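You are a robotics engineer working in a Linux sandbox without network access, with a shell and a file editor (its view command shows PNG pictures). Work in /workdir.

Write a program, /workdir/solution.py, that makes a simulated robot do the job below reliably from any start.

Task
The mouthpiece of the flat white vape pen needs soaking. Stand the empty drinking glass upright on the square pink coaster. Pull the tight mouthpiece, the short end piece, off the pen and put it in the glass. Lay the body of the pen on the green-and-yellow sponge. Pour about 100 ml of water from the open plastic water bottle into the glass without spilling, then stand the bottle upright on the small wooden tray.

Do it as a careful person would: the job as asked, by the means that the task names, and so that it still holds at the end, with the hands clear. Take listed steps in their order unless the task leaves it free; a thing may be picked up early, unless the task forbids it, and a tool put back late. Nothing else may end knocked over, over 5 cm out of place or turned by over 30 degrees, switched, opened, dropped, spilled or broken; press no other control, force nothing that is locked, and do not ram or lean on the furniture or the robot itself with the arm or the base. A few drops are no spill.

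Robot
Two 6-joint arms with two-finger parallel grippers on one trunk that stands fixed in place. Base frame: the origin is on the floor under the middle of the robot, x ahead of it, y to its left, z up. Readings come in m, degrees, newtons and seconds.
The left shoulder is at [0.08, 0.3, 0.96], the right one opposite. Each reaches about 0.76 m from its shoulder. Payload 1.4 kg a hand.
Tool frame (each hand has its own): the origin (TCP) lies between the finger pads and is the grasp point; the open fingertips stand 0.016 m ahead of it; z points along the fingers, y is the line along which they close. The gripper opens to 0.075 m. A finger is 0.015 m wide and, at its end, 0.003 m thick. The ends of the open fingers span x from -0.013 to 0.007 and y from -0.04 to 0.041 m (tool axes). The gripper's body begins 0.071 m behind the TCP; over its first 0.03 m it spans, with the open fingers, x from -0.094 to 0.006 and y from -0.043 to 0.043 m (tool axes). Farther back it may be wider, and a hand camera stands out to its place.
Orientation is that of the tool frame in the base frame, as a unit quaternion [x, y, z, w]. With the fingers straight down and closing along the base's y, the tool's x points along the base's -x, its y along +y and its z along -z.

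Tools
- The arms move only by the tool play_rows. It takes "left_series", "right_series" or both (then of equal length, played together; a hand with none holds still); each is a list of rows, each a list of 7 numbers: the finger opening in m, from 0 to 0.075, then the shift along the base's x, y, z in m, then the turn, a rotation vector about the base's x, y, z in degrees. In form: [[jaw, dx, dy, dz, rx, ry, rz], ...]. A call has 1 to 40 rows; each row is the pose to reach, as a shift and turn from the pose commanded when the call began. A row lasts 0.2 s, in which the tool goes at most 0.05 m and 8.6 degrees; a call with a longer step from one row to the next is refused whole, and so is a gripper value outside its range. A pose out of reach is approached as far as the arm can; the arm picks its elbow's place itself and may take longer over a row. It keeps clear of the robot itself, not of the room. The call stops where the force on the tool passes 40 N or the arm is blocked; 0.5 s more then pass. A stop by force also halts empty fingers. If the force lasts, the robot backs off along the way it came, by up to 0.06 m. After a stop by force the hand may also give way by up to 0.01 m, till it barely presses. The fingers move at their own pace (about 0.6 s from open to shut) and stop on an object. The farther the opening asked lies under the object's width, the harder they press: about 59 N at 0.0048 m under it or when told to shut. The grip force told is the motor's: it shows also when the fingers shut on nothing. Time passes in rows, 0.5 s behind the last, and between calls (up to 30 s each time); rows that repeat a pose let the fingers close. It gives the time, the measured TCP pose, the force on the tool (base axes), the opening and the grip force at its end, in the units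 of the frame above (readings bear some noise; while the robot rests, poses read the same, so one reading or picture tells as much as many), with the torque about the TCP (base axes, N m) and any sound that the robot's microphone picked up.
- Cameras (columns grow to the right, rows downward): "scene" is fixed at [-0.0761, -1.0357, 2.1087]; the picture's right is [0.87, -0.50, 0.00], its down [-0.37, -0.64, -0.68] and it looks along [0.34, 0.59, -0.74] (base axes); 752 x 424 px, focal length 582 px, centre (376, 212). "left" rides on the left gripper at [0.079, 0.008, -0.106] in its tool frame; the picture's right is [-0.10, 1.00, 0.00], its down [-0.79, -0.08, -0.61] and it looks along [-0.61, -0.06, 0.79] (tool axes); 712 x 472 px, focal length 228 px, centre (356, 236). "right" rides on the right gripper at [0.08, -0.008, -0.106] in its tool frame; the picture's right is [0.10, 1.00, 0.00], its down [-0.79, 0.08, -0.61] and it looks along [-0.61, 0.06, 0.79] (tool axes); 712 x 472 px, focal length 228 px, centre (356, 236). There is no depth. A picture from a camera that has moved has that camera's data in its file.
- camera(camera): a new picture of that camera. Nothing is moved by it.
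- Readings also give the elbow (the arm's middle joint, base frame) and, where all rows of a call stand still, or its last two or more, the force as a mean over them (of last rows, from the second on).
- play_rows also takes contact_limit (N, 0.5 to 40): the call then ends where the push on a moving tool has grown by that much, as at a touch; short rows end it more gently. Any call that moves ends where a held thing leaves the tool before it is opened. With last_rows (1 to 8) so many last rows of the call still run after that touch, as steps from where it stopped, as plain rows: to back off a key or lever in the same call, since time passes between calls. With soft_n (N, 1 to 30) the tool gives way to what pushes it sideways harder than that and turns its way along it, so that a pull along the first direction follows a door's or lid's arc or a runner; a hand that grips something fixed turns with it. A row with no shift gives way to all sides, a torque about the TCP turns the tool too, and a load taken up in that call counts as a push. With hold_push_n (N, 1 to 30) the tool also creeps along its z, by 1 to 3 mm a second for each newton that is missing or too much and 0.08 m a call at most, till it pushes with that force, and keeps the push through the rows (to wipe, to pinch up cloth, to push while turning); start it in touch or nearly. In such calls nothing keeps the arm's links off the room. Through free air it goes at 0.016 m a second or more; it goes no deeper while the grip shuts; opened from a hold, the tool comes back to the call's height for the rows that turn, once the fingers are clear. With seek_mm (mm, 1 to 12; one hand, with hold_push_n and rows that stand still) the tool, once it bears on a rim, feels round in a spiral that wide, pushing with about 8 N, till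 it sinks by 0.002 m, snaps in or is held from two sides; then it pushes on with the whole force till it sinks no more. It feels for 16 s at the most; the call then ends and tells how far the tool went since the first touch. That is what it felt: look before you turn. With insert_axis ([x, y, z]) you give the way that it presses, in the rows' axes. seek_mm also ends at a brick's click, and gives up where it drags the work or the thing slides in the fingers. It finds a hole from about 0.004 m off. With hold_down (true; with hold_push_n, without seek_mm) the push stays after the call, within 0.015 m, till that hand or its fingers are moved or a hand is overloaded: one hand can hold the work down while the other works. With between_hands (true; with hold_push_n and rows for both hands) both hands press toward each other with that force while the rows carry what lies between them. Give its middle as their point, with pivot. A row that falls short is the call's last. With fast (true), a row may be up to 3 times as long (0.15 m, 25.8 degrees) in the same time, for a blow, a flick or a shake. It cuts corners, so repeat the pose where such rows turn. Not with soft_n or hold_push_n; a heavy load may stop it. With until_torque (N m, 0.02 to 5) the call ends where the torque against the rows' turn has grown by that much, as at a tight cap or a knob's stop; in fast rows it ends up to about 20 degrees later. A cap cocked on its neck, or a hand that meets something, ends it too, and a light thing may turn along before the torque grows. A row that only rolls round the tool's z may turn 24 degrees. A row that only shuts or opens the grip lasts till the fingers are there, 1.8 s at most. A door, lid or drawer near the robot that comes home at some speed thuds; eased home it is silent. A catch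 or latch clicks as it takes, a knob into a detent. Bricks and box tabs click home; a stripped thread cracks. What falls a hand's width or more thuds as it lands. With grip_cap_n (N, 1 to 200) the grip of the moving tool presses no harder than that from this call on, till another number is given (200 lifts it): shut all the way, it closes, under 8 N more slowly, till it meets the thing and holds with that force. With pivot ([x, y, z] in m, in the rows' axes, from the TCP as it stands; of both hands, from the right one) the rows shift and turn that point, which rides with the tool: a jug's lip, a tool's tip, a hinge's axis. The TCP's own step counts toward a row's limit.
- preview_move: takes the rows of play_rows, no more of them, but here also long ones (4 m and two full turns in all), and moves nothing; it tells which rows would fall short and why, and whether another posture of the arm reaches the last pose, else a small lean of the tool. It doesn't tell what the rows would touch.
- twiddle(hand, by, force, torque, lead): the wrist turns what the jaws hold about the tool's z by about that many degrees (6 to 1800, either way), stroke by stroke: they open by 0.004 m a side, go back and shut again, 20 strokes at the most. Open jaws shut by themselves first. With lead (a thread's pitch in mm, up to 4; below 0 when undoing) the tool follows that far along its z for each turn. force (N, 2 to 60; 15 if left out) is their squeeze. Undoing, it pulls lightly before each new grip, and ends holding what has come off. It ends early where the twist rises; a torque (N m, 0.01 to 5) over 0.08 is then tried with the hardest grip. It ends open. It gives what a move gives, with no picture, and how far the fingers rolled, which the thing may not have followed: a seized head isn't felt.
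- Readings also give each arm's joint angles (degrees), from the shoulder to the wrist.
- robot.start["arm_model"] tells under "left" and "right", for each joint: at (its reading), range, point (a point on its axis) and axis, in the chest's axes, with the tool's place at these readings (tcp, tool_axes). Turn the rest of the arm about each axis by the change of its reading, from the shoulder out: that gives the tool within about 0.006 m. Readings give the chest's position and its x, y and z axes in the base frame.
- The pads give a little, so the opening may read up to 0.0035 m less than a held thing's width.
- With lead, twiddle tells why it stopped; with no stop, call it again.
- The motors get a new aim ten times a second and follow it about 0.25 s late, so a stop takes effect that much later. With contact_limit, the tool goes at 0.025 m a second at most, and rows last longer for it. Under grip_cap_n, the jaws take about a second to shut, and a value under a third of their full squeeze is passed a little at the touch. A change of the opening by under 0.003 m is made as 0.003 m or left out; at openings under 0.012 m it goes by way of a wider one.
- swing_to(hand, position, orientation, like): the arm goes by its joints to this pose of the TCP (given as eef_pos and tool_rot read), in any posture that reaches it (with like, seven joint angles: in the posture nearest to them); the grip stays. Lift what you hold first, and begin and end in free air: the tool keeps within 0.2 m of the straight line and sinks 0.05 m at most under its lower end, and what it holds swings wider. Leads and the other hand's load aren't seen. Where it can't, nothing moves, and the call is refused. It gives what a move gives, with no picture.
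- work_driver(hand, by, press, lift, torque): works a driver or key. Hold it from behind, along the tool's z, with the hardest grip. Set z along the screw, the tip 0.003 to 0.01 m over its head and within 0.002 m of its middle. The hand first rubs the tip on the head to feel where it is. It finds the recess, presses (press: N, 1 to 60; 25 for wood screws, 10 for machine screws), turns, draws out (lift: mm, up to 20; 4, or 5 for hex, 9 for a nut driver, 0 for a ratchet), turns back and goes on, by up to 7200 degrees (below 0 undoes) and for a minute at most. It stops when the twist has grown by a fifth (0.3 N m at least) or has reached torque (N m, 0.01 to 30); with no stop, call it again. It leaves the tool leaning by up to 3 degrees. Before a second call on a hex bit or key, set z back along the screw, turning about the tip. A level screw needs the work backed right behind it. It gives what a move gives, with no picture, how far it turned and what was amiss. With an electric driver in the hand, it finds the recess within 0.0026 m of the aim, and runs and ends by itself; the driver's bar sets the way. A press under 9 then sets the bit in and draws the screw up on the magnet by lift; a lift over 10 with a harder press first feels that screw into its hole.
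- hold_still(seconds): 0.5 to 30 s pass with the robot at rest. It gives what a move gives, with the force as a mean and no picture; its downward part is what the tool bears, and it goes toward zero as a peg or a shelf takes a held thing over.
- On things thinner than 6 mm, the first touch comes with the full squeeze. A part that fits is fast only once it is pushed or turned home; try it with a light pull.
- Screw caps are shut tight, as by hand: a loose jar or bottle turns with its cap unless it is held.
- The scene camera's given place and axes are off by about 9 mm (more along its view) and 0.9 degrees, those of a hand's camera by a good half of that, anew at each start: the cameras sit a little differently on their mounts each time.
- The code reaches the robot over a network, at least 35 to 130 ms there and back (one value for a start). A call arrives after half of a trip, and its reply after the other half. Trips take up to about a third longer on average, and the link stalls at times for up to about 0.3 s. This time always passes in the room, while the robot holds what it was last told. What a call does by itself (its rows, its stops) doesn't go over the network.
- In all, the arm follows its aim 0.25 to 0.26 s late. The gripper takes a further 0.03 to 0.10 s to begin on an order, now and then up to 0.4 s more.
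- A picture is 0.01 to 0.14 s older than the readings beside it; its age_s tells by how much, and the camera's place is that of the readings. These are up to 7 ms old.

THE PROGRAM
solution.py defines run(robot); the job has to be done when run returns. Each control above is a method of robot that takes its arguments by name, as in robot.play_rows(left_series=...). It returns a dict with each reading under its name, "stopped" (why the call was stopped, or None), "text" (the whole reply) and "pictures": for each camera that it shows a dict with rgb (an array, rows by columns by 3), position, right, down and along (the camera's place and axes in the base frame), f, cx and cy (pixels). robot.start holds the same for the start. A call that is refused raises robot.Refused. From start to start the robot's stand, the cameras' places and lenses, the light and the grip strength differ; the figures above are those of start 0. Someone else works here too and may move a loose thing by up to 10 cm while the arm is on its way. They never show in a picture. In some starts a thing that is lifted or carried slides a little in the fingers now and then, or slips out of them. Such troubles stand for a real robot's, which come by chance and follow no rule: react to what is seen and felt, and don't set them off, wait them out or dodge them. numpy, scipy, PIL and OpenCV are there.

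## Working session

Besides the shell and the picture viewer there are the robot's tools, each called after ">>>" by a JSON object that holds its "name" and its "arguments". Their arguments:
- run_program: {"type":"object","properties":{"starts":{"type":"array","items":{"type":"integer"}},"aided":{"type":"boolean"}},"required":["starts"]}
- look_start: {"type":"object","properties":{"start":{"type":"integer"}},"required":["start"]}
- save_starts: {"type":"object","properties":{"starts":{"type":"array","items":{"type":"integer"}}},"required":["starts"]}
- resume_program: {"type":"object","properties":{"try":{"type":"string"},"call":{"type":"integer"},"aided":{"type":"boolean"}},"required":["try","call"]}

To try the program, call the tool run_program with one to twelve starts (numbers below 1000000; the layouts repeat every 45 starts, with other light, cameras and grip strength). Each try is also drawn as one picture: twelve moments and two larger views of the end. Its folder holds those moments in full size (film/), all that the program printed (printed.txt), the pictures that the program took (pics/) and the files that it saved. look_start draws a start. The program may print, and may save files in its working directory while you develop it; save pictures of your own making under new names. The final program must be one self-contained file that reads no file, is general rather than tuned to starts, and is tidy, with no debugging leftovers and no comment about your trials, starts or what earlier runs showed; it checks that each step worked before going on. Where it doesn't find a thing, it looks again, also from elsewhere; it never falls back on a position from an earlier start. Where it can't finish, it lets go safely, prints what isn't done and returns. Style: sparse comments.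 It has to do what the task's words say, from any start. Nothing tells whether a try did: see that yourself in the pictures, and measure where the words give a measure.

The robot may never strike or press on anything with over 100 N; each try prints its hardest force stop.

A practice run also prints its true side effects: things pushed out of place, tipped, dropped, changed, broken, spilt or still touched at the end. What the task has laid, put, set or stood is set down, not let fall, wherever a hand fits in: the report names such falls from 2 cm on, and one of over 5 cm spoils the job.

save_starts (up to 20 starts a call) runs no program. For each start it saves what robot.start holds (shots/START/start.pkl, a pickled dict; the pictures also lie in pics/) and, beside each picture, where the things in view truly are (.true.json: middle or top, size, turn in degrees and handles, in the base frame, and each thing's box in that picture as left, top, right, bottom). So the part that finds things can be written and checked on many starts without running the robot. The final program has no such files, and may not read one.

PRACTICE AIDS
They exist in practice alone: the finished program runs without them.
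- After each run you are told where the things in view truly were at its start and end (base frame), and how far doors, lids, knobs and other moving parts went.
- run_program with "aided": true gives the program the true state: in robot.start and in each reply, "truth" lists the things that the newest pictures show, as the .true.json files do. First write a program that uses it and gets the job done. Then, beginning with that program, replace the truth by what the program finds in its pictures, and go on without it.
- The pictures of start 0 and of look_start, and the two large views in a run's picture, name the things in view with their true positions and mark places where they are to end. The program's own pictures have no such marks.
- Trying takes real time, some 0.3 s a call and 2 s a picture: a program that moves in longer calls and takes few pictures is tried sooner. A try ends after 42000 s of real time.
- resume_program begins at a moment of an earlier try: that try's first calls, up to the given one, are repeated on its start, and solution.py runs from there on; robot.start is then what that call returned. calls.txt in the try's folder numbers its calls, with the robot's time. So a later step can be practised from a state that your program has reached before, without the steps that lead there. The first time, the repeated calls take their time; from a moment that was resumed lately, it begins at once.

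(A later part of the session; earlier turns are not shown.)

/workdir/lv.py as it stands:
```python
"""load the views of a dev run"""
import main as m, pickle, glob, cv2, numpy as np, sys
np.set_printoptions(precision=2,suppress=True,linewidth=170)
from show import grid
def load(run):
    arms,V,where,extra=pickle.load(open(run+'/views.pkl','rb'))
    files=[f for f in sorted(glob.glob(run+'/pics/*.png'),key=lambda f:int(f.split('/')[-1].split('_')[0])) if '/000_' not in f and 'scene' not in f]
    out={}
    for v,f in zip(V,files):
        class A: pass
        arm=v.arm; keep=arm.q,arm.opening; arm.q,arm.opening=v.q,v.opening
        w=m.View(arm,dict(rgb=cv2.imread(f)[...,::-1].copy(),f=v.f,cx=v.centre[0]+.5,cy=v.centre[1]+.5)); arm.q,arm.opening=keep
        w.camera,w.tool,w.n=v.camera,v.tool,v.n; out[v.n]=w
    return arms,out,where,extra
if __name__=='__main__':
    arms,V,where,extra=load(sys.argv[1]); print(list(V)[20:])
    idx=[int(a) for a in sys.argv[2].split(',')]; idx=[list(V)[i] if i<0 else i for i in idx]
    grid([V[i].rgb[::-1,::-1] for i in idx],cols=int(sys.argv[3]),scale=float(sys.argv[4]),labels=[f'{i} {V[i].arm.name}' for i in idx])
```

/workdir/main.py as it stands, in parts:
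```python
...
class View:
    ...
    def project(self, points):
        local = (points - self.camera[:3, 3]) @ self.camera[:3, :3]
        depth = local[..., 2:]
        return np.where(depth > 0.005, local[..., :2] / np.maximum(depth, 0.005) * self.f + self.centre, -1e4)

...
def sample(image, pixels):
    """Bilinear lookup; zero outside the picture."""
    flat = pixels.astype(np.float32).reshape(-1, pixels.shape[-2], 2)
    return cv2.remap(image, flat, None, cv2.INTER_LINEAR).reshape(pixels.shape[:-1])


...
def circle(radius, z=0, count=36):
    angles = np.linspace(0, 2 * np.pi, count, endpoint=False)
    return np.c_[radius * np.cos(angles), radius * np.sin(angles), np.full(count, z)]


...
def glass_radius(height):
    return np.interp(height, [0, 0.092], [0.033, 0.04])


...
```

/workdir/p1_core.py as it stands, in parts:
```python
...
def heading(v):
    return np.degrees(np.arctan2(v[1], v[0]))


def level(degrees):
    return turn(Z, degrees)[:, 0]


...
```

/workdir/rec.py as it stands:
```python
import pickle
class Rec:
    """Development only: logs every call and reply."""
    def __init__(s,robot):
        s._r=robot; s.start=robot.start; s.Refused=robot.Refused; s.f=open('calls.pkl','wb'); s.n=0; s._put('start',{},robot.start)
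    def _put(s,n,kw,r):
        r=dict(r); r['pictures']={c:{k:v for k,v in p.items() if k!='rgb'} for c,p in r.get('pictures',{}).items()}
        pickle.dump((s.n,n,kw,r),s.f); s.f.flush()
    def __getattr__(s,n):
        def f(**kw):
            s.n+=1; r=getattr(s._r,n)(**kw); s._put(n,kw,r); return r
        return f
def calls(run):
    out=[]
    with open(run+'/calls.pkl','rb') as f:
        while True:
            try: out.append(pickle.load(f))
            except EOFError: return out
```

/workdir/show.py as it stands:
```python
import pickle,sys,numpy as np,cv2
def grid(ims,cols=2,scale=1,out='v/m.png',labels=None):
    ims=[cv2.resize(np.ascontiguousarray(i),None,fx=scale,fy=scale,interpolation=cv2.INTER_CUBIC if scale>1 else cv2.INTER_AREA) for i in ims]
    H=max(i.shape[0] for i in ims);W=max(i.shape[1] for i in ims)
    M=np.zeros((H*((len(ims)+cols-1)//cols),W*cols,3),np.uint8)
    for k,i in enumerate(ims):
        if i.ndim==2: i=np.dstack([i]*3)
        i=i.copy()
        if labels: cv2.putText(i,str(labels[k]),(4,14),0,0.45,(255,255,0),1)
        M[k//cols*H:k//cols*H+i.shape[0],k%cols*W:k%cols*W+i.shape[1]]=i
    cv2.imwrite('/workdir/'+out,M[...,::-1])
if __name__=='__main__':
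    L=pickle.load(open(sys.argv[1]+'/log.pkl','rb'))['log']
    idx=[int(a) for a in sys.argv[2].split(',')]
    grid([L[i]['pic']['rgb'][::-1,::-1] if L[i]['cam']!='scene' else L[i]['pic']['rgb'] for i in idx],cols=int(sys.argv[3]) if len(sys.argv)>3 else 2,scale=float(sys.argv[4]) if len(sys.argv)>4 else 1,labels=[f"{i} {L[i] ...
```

View /workdir/runs/014_start3/film.png

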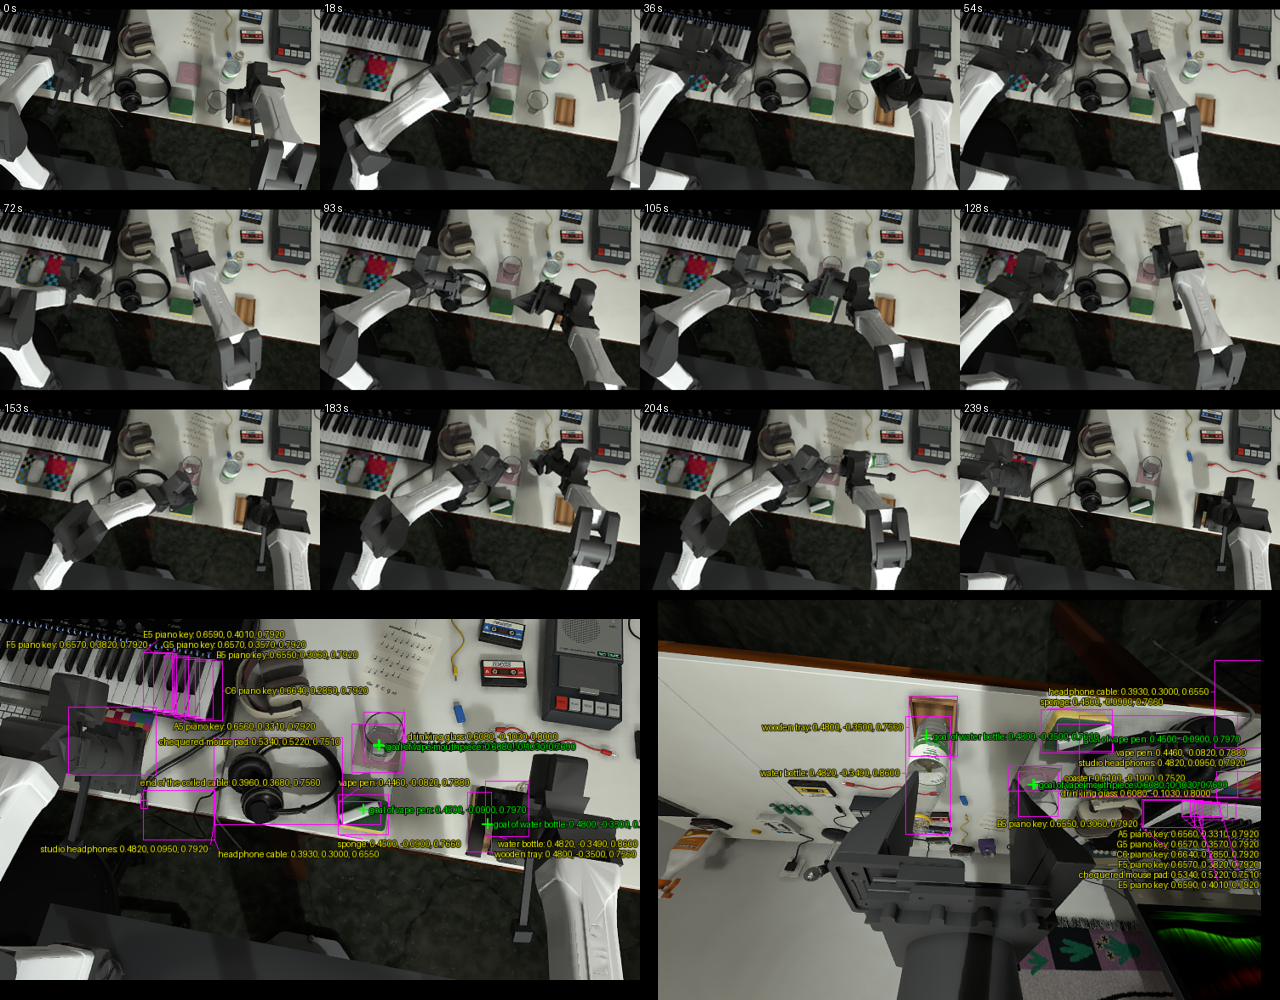

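```bash
cd /workdir && sed -n '32,200p' runs/014_start3/log.txt | cut -c1-130; python -c "
from rec import calls
c=calls('runs/014_start3')
for n,name,kw,r in c:
    if 'heard' in r.get('text',''): print(n,[l for l in r['text'].split('\n') if 'heard' in l])
for t in c[-12][3]['truth']:
    if 'glass' in str(t) or 'bottle' in str(t) or 'mouth' in str(t): print(t)
"
```

```text
[57] find pen 1 (497 263 750 h-26) [0.71, 0.71, 0.63, 0.6]
[58] move l 1 [460. 279. 776.] off [-1.7 -1.6  1.6] 0.5 F [-3. -0.  1.] o40.1 t72 
[59] move l 1 [463. 281. 775.] off [1.9 0.9 1.1] 0.2 F [-3. -1.  1.] o40.1 t73 
[60] move l 1 [459. 280. 772.] off [-2.1 -0.4 -2.2] 0.3 F [2. 2. 0.] o40.1 t74 
[61] move l 1 [463. 280. 774.] off [1.9 0.1 0.3] 0.2 F [-2. -1. -2.] o40.1 t75 
[62] move l 1 [461. 281. 765.] off [-0.5  0.9 -0.9] 0.4 F [0. 0. 3.] o40.1 t76 
[63] move l 1 [462. 280. 765.] off [ 0.6 -0.8  1.7] 0.5 F [-5.  1.  4.] o40.1 t77 
[64] move l 1 [462. 280. 765.] off [ 0.5 -0.7  4.8] 0.3 F [-4.  0.  7.] o40.1 t78 
[66] grip l (0,) o21.4 [463. 280. 765.] F [-3.  1.  5.]
[68] move l 1 [463. 280. 797.] off [-0.8  0.1 -7.4] 0.8 F [-1.  0. -3.] o21.1 t81 
[70] grip r (0.04,) o39.8 [527. -81. 944.] F [5. 2. 1.]
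[71] move r 2 [ 410. -133.  992.] off [0.9 0.1 3. ] 0.5 F [ 3. -1.  3.] o39.8 t87 
[72] move l 3 [464.  41. 947.] off [-2.5  1.1 -1.4] 0.4 F [ 1. -0.  2.] o21.1 t93 
[74] move r 1 [435. -59. 966.] off [ 2.2  1.2 -0.7] 0.2 F [-5. -2.  1.] o39.8 t96 
[76] move r 1 [444. -23. 958.] off [-1.8  0.6  1.7] 0.3 F [-4. -2.  1.] o39.8 t97 
[77] move r 1 [448. -25. 955.] off [ 2.  -1.3 -1.4] 0.4 F [-6. -1.  1.] o39.8 t98 
[78] move r 1 [443. -23. 957.] off [-2.9  0.9  0.8] 0.6 F [ 3. -0. -2.] o39.8 t99 
[79] move r 1 [449. -24. 958.] off [ 3.1 -0.3  1.4] 0.8 F [-4. -1.  2.] o39.8 t100 
[82] grip r (0,) o11.2 [451. -26. 956.] F [-3. -1.  1.]
[84] move l 1 [466.  42. 946.] off [ 1.9  2.2 -0.6] 0.6 F [-1. -2.  1.] o21.1 t103 
[84] move r 1 [451. -27. 957.] off [ 0.2 -0.8  0.1] 0.1 F [-2.  1.  0.] o11.2 t103 
[85] move l 1 [467.  43. 946.] off [ 2.6  3.1 -0.4] 1.0 F [-5. -2.  1.] o21.1 t105 
[85] move r 1 [451. -26. 957.] off [ 0.1 -0.4  0.6] 0.5 F [ 0.  3. -0.] o11.2 t105 
[86] move l 1 [481.  76. 932.] off [ 17.   35.6 -14.8] 8.6 F [ 2.  0. -2.] o21.1 t106 
[86] move r 1 [451. -33. 953.] off [-0.4 -6.9 -3.6] 0.4 F [4. 1. 0.] o11.2 t106 
[87] move l 1 [464.  60. 950.] off [-20.  -34.8  18.9] 9.2 F [-5. -1. -0.] o21.1 t108 
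[87] move r 1 [434. -53. 967.] off [-3.2  9.5  0.2] 1.0 F [ 2.  0. -1.] o11.2 t108 
[90] move l 2 [401. 199. 969.] off [ 0.5 -0.7 -1. ] 0.5 F [ 0.  1. -0.] o21.1 t114 
[91] move r 2 [ 591. -104.  939.] off [2.4 2.3 5.6] 0.8 F [-10.  -4.  -3.] o11.2 t119 
[92] find glass 1 (603 -107 757 h0) [0.39, 0.17, 0.09, 0.03]
[93] move r 2 [531. -85. 946.] off [-1.6 -1.  -4.5] 0.4 F [-5. -4. -4.] o10.9 t122 
[95] move r 2 [ 561. -159.  954.] off [ 0.7 -0.5  3.5] 0.4 F [-8. -1. -3.] o10.9 t126 
[97] move r 2 [ 516. -132.  980.] off [-2.3 -0.3 -5.4] 0.8 F [9. 2. 3.] o10.9 t128 
[98] find glass 3 (609 -103 750 h0) [0.51, 0.1, 0.1]
[99] move r 2 [ 590. -111.  932.] off [3.1 0.2 6.1] 1.1 F [3. 1. 1.] o10.9 t131 
[100] find glass 1 (611 -105 750 h0) [0.73, 0.73, 0.13, 0.09]
[101] move r 1 [ 609. -108.  888.] off [-3.5 -3.4 -1.4] 0.7 F [-8. -2. -0.] o10.9 t133 
[102] find glass 1 (610 -106 750 h0) [0.7, 0.7, 0.1, 0.08]
[103] move r 1 [ 613. -101.  840.] off [1.6 3.8 0.7] 0.3 F [-6. -3.  2.] o10.9 t135 
[104] move r 1 [ 611. -105.  832.] off [-0.9 -0.4 -6.6] 0.8 F [9. 3. 0.] o10.9 t136 
[105] move r 1 [ 611. -105.  837.] off [-0.6  0.3 -2.2] 0.2 F [ 8.  3. -0.] o10.9 t137 
[106] move r 1 [ 612. -105.  840.] off [ 0.3 -0.4  0.7] 0.1 F [-4. -1. -1.] o10.9 t138 
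[107] move r 1 [ 613. -104.  821.] off [1.6 1.1 6.9] 0.8 F [-1.  1.  1.] o10.9 t140 
[109] grip r (0.018,) o18.0 [ 614. -103.  821.] F [-0. -0.  2.]
[111] move r 2 [ 588. -114.  928.] off [-0.1 -1.1 -4.7] 0.8 F [ 2.  1. -0.] o18.0 t144 
[112] find glass 1 (610 -105 750 h0) [0.74, 0.74, 0.12, 0.1]
[113] move r 2 [ 360. -300.  991.] off [-0.4  0.3  0.7] 1.1 F [1. 0. 0.] o18.0 t148 
[114] move l 2 [419. -45. 898.] off [-1.5 -1.   0.3] 0.8 F [-4.  4. -1.] o21.1 t151 
[115] find sponge 1 (445 -86 750 h90) [0.63, 0.63, 0.44, 0.44]
[116] move l 1 [444. -88. 828.] off [-1.7 -0.7  1.4] 0.6 F [-8.  7.  2.] o21.1 t153 
[117] find sponge 1 (445 -85 750 h90) [0.68, 0.68, 0.53, 0.48]
[118] move l 1 [446. -87. 802.] off [ 0.3  0.4 -1.5] 0.1 F [-8.  6.  1.] o21.1 t155 
[119] move l 1 [446. -88. 797.] off [-0.3 -1.1  1. ] 0.2 F [-3.  2.  3.] o21.1 t156 
[120] move l 1 [448. -87. 796.] off [ 2.  -0.2  3. ] 0.6 F [-6.  4.  3.] o21.1 t157 
[122] grip l (0.032,) o32.0 [448. -88. 796.] F [-2.  1.  2.]
[123] move l 2 [421. -38. 892.] off [ 0.1 -0.1 -4.4] 0.6 F [ 3. -3. -0.] o32.0 t162 
[124] find sponge 1 (447 -85 750 h89) [0.48, 0.48, 0.4, 0.36]
[125] move l 2 [523. -41. 899.] off [-1.8  1.2  2.9] 0.5 F [-10.   7.  -1.] o32.0 t164 
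[126] find glass 1 (612 -106 750 h0) [0.24, 0.24, 0.09, 0.07]
[127] grip r (0.075,) o74.8 [ 358. -300.  991.] F [3. 0. 2.]
[128] move r 2 [ 487. -272.  885.] off [ 0.9 -1.2 -3.6] 0.7 F [-2. -0.  2.] o74.8 t169 
[129] find bottle 1 (615 -261 750 h0) [0.31, 0.31, 0.12, 0.02]
[130] move r 1 [ 549. -266.  871.] off [ 3.3 -0.3  4.7] 0.9 F [-4. -0.  2.] o74.8 t171 
[131] find bottle 1 (618 -261 750 h0) [0.43, 0.43, 0.22, 0.19]
[132] move r 1 [ 564. -263.  861.] off [-2.6  1.6  0.9] 0.4 F [-3.  1.  2.] o74.8 t172 
[133] move r 1 [ 568. -265.  860.] off [ 1.2 -0.4 -0.7] 0.1 F [-4.  1.  2.] o74.8 t173 
[134] move r 1 [ 625. -259.  844.] off [1.6 1.3 2.4] 0.3 F [-4. -1.  2.] o74.8 t175 
[136] grip r (0, 20) o57.5 [ 625. -259.  843.] F [-3. -0.  1.]
[138] move r 2 [ 626. -259.  867.] off [ 0.8 -0.1 -0.8] 0.2 F [-1. -0. -6.] o57.5 t180 
[139] way (np.float64(49.41748897352289), 55) 19.41748897352289
[140] move r 2 [ 641. -200.  871.] off [-1.1 -2.7  5.4] 0.4 F [-5.  0. -3.] o57.5 t183 
[142] move r 3 [ 640. -195.  851.] off [-1.2  0.9 -5.1] 0.8 F [ 1. -0. -1.] o57.5 t187 
[143] move r 1 [ 642. -199.  851.] off [-1.   0.2 -2.1] 0.1 F [ 2. -0. -4.] o57.5 t188 
[145] move r 1 [ 644. -201.  853.] off [0.8 0.8 1.6] 0.3 F [-6. -0. -3.] o57.5 t189 
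[147] move r 1 [ 645. -203.  854.] off [1.  0.2 3.6] 0.5 F [ 0. -1.  0.] o57.5 t190 
[149] move r 1 [ 644. -204.  849.] off [-0.5  1.5  0.6] 0.3 F [-1. -1. -1.] o57.5 t191 
[151] move r 1 [ 644. -208.  848.] off [-0.4 -0.6  0.9] 0.4 F [ 3. -1. -2.] o57.5 t192 
[153] move r 1 [ 645. -210.  845.] off [ 0.4 -1.3 -0.8] 0.4 F [-6. -1. -2.] o57.5 t193 
[155] move r 1 [ 645. -211.  845.] off [-0.2  0.   0.6] 0.3 F [ 5.  0. -3.] o57.5 t194 
[157] move r 1 [ 646. -213.  843.] off [-0.5 -0.  -1.5] 0.3 F [-5. -2. -3.] o57.5 t196 
[159] move r 1 [ 647. -214.  846.] off [0.1 1.  1.1] 0.2 F [ 0.  1. -2.] o57.5 t197 
[161] move r 1 [ 648. -216.  847.] off [0.7 0.  1. ] 0.3 F [-2. -0. -1.] o57.5 t198 
[163] move r 1 [ 648. -218.  847.] off [0.2 0.2 0.5] 0.1 F [ 5.  0. -2.] o57.5 t199 
[165] move r 1 [ 647. -220.  845.] off [-1.1 -0.2 -1.3] 0.2 F [-1. -1. -0.] o57.5 t200 
[167] move r 1 [ 650. -222.  849.] off [ 1.7 -0.8  1.8] 0.3 F [-5. -2. -3.] o57.5 t201 
[169] move r 1 [ 649. -222.  849.] off [0.6 0.3 1. ] 0.1 F [ 2. -1. -2.] o57.5 t202 
[171] move r 1 [ 648. -224.  848.] off [-1.1 -0.2 -1.7] 0.5 F [ 1.  0. -0.] o57.5 t203 
[173] move r 1 [ 649. -225.  852.] off [-0.3 -0.5 -0.3] 0.5 F [ 1. -0. -2.] o57.5 t204 
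[175] move r 1 [ 649. -226.  854.] off [-0.4 -0.2 -0.7] 0.3 F [-1. -2. -3.] o57.5 t205 
[177] move r 1 [ 650. -226.  858.] off [0.5 0.2 0.9] 0.5 F [ 2.  0. -3.] o57.5 t206 
[179] move r 1 [ 649. -227.  860.] off [-0.5  0.  -0. ] 0.2 F [ 0.  0. -2.] o57.5 t207 
[181] move r 1 [ 650. -227.  862.] off [-0.   0.1 -0.1] 0.3 F [-5. -2.  1.] o57.5 t208 
[183] move r 1 [ 651. -227.  866.] off [1.  0.3 0.9] 0.4 F [ 3.  0. -4.] o57.5 t209 
[185] move r 1 [ 650. -229.  868.] off [ 0.2 -1.2  0.5] 0.5 F [-2. -1. -0.] o57.5 t210 
[188] move r 5 [ 645. -197.  873.] off [ 3.4 -0.2  7.2] 1.3 F [-3.  0.  1.] o57.5 t216 
[190] move r 2 [ 481. -352.  869.] off [-3.9 -0.3 -4.2] 0.7 F [ 3. -0. -6.] o57.5 t222 
[192] move r 1 [ 486. -352.  855.] off [1.1 0.3 0. ] 0.4 F [-2.  1.  1.] o57.5 t223 
[193] move r 1 [ 486. -352.  850.] off [1.1 0.2 3.1] 0.8 F [0. 1. 3.] o57.5 t224 
[194] move r 1 [ 485. -352.  850.] off [-0.7 -0.2 -0.8] 0.3 F [1. 0. 4.] o57.5 t226 
[195] grip r (0.075,) o75.1 [ 483. -352.  847.] F [1. 0. 3.]
[196] move r 1 [ 396. -342.  868.] off [-2.4  0.3 -5.8] 1.2 F [ 2. -1. -3.] o75.1 t230 
[197] find bottle 1 (479 -350 756 h0) [0.43, 0.43, 0.22, 0.21]
[198] move l 2 [361. 300. 991.] off [0.6 0.3 0.8] 0.4 F [-4.  1. -4.] o32.0 t235 
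[199] move r 2 [ 357. -299.  991.] off [-2.9  1.4  1.5] 0.4 F [-1. -0. -1.] o75.1 t239 
86 ['heard: pop']
{'name': 'drinking glass', 'centre': [0.608, -0.103, 0.8], 'size': [0.08, 0.078, 0.092], 'yaw': -84.0, 'tilt': 0, 'foot_top_z': [0.754, 0.846]}
{'name': 'vape mouthpiece', 'centre': [0.592, -0.099, 0.784], 'size': [0.022, 0.012, 0.025], 'yaw': 8.0, 'tilt': 90, 'foot_top_z': [0.778, 0.79]}
{'name': 'water bottle', 'centre': [0.642, -0.199, 0.886], 'size': [0.064, 0.064, 0.213], 'yaw': -44.0, 'tilt': 2, 'foot_top_z': [0.778, 0.994]}
```

```bash
cd /workdir && cat > t18.py <<'EOF'
from lv import *
import sys
def crop(v,mid,r,pts=(),S=400,gain=1,gamma=1):
    k=S/2/r; M=np.array([[-k,0,S/2+k*mid[0]],[0,-k,S/2+k*mid[1]]]); im=cv2.warpAffine(v.rgb,M,(S,S),flags=cv2.INTER_CUBIC); im=np.uint8(np.clip(255*gain*(im/255)**gamma,0,255))
    for P in pts:
        for p in v.project(P)@M[:,:2].T+M[:,2]: cv2.circle(im,tuple(np.round(p).astype(int)),1,(255,0,0),-1)
    return im
if __name__=='__main__':
    arms,V,where,extra=load(sys.argv[1])
    G=np.array([.608,-.103,.754]) if len(sys.argv)<5 else np.array(eval(sys.argv[4]))
    idx=[int(a) for a in sys.argv[2].split(',')]
    grid([crop(V[i],V[i].project(G+[0,0,.06]),float(sys.argv[3])) for i in idx],cols=4,labels=idx)
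EOF
python t18.py runs/014_start3 141,170,174,176,178,180,182,184,186,189,110,112 75
```

```text
(no output)
```

View /workdir/v/m.png

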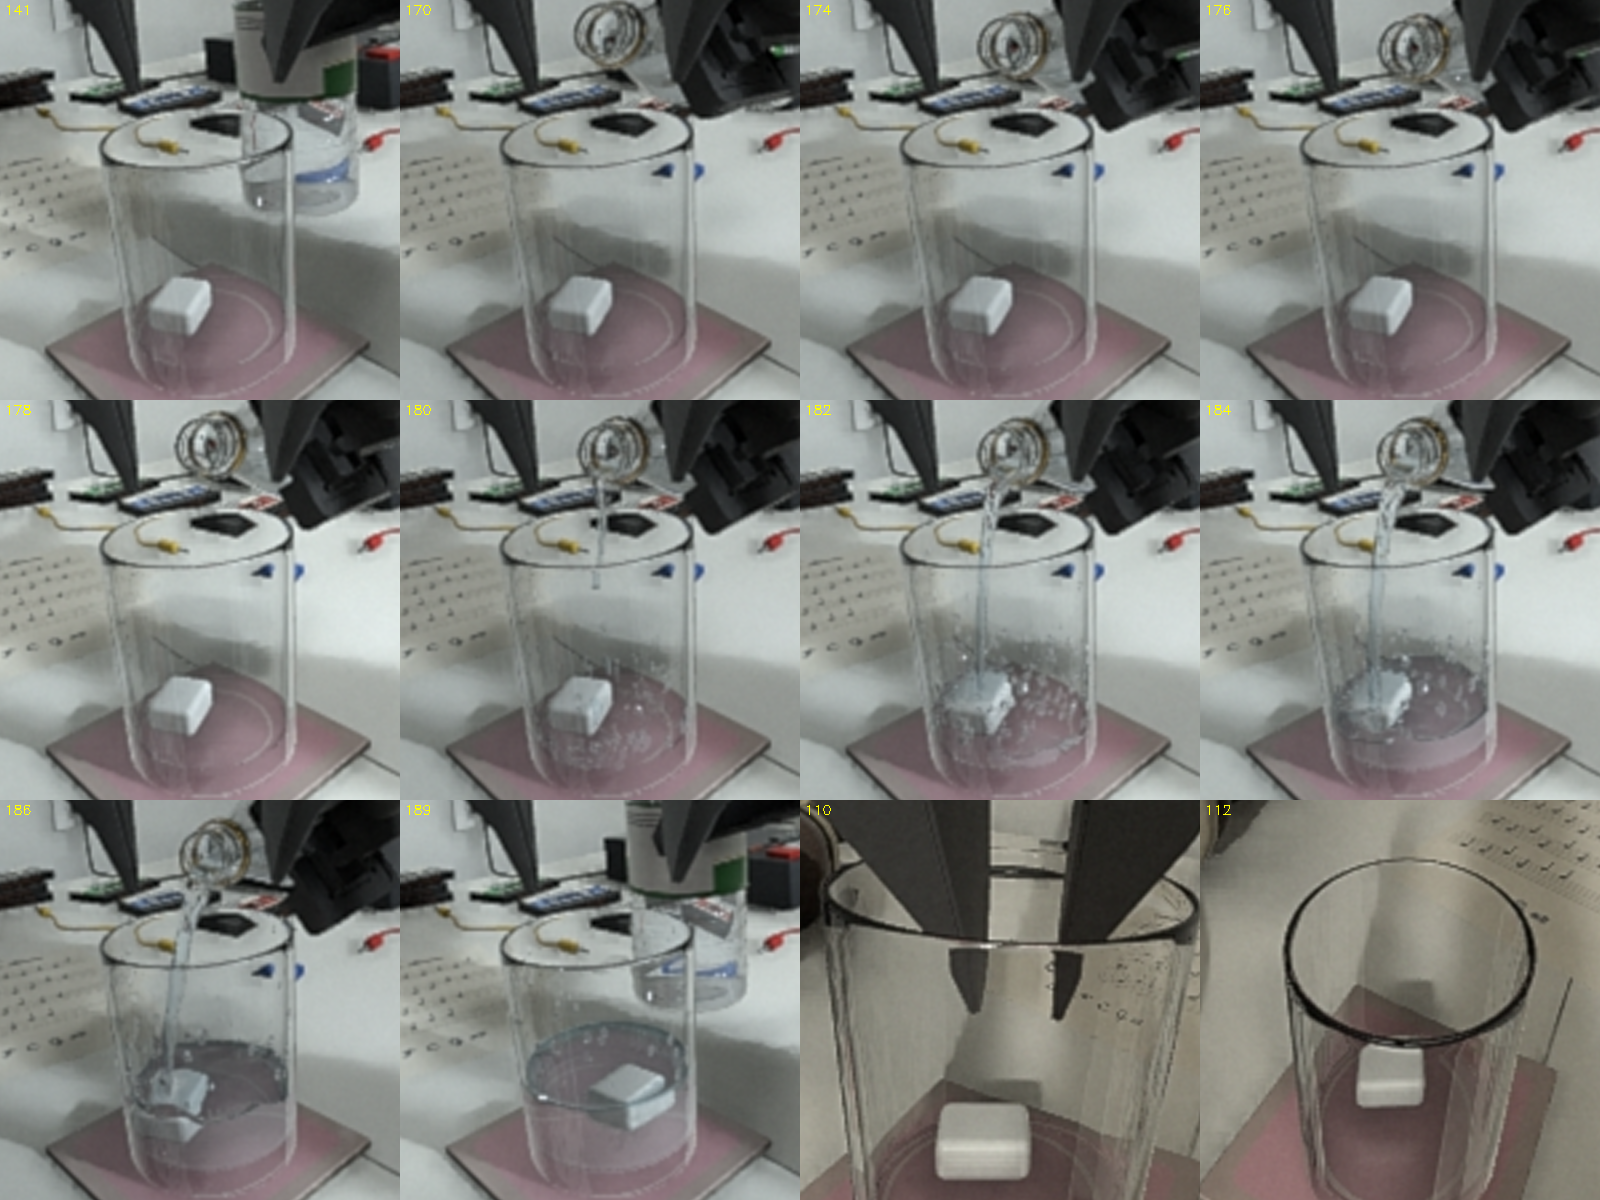

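```bash
cd /workdir && cat > t19.py <<'EOF'
from lv import *
from t18 import crop
from rec import calls
c=calls('runs/014_start3')
for n in (110,112,178,182,184,186,189,197):
    print(n,[(t['centre'],t['foot_top_z']) for t in c[n][3].get('truth',[]) if 'mouth' in t['name'] or 'glass' in t['name']])
arms,V,where,extra=load('runs/014_start3')
G=np.array([.608,-.103,.754]); ims=[]
for ref,n in ((144,178),(178,182),(178,184),(178,186),(178,189),(141,189)):
    v=V[n]; keep=v.rgb
    D=v.shade-V[ref].shade; T=v.tint-V[ref].tint
    v.rgb=np.uint8(np.clip(128+np.dstack([D]*3)*300,0,255)); ims.append(crop(v,v.project(G+[0,0,.05]),60,S=300))
    v.rgb=np.uint8(np.clip(128+np.dstack([T.real,0*D,T.imag])*600,0,255)); ims.append(crop(v,v.project(G+[0,0,.05]),60,S=300))
    v.rgb=keep
grid(ims[::2]+ims[1::2],cols=6)
print(V[189].camera[:3,3]-G)
EOF
python t19.py
```

```text
110 [([0.608, -0.103, 0.8], [0.754, 0.846]), ([0.617, -0.093, 0.772], [0.766, 0.778])]
112 [([0.608, -0.103, 0.8], [0.754, 0.846]), ([0.617, -0.093, 0.772], [0.766, 0.778])]
178 [([0.608, -0.103, 0.8], [0.754, 0.846]), ([0.617, -0.093, 0.772], [0.766, 0.778])]
182 [([0.608, -0.103, 0.8], [0.754, 0.846]), ([0.617, -0.093, 0.772], [0.766, 0.778])]
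184 [([0.608, -0.103, 0.8], [0.754, 0.846]), ([0.617, -0.093, 0.772], [0.766, 0.778])]
186 [([0.608, -0.103, 0.8], [0.754, 0.846]), ([0.619, -0.093, 0.772], [0.766, 0.778])]
189 [([0.608, -0.103, 0.8], [0.754, 0.846]), ([0.592, -0.099, 0.784], [0.778, 0.79])]
197 [([0.608, -0.103, 0.8], [0.754, 0.846]), ([0.592, -0.099, 0.784], [0.778, 0.79])]
[-0.19  0.15  0.16]
```

View /workdir/v/m.png

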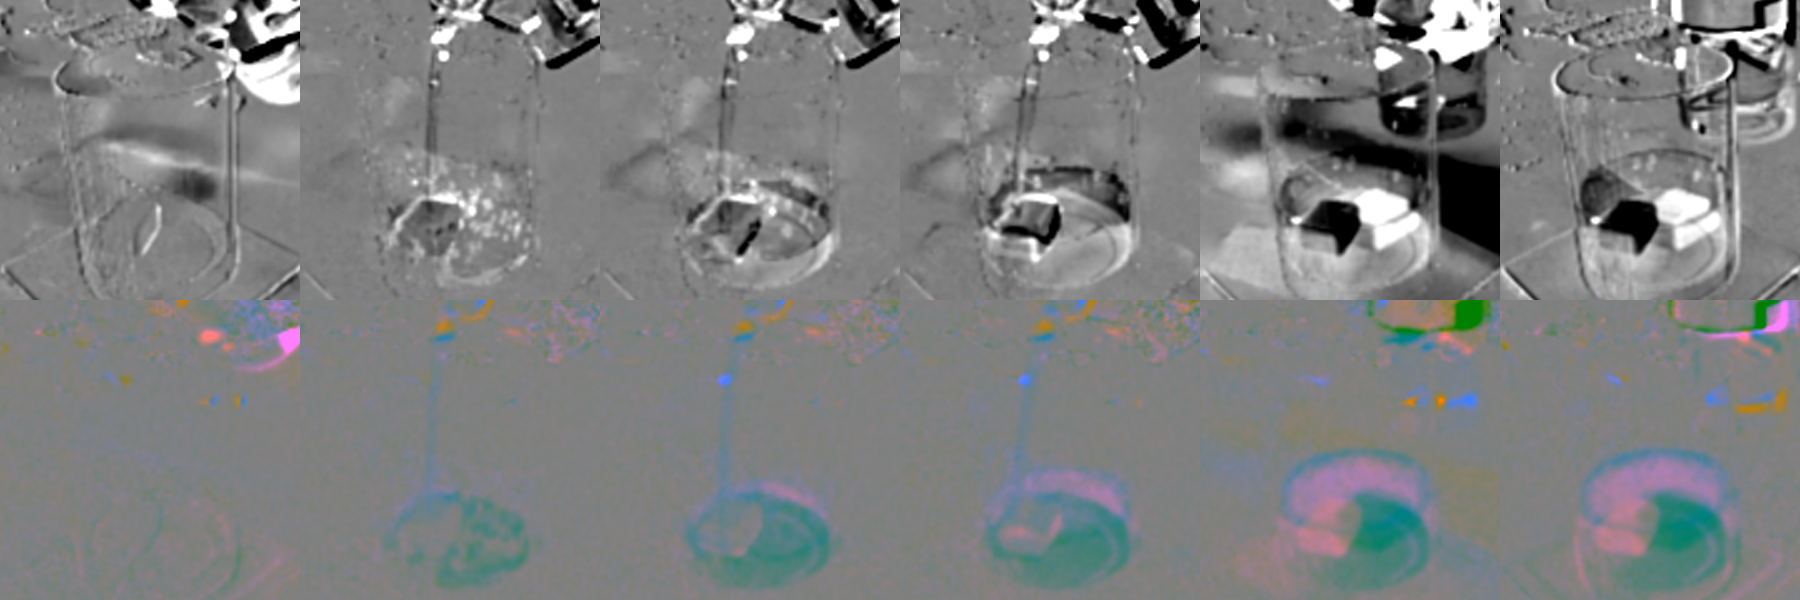

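```bash
cd /workdir && cat > t20.py <<'EOF'
from lv import *
from t18 import crop
arms,V,where,extra=load('runs/014_start3')
G=np.array([.608,-.103,.754]); ims=[]
def lev(v,ref,G):
    ch=np.abs(cv2.GaussianBlur((v.tint-ref.tint).real.astype(np.float32),(0,0),.7)+1j*cv2.GaussianBlur((v.tint-ref.tint).imag.astype(np.float32),(0,0),.7)).astype(np.float32)
    hs=np.arange(.006,.085,.001); away=m.heading(G-v.camera[:3,3])
    arc=np.array([m.level(away+a) for a in range(-60,61,5)])
    P=G+(m.glass_radius(hs)-.003)[:,None,None]*arc+hs[:,None,None]*m.Z
    return hs,np.median(m.sample(ch,v.project(P)),1)
for n in (170,178,180,182,184,186,189):
    hs,p=lev(V[n],V[144],G); print(n,(100*p[::2]).round().astype(int))
print('   ',(1000*hs[::2]).round().astype(int))
v=V[189]
ims.append(crop(v,v.project(G+[0,0,.05]),55,[G+m.circle(m.glass_radius(h)-d,h) for h,d in((.012,.003),(.036,.003),(.091,.001))],S=560))
for n,B,hs in ((129,np.array([.62,-.26,.75]),(.05,.07,.09,.11)),(197,np.array([.482,-.349,.754]),(.05,.07,.09,.11))):
    v=V[n]; ims.append(crop(v,v.project(B+[0,0,.08]),75 if n==129 else 110,[B+m.circle(.031,h,24) for h in hs],S=560))
grid(ims,cols=3)
EOF
python t20.py
```

```text
170 [1 1 1 1 1 1 1 1 1 1 1 1 1 1 1 1 0 1 1 1 1 0 1 1 0 0 0 1 1 0 0 0 0 0 0 1 1 1 1 1]
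178 [1 1 1 1 1 1 1 1 1 1 1 1 1 1 1 1 1 1 1 1 1 1 1 1 1 1 1 1 1 0 0 0 1 1 1 1 1 1 1 1]
180 [1 1 1 1 1 1 1 1 1 1 1 1 1 1 1 1 1 1 1 1 1 1 1 1 1 1 1 1 1 1 0 0 0 0 0 1 1 1 1 1]
182 [4 5 4 4 3 3 2 1 1 1 2 2 2 1 1 1 1 1 1 1 1 1 1 1 1 1 1 1 1 1 1 1 0 0 0 1 1 1 1 1]
184 [5 6 5 6 6 5 4 2 2 2 2 2 1 1 1 1 1 1 1 1 1 1 1 1 1 1 1 1 1 1 1 1 0 0 0 1 1 1 1 1]
186 [6 7 5 6 6 6 6 6 6 5 4 3 2 1 1 1 1 1 1 1 1 1 1 1 1 1 1 1 1 1 1 1 1 0 0 1 1 1 1 1]
189 [10 10  9  6  6  7  9  9  9  8  7  5  5  6  6  3  2  1  1  1  1  2  1  1  1  1  1  1  1  0  1  0  1  1  1  1  1  1  1  1]
    [ 6  8 10 12 14 16 18 20 22 24 26 28 30 32 34 36 38 40 42 44 46 48 50 52 54 56 58 60 62 64 66 68 70 72 74 76 78 80 82 84]
```

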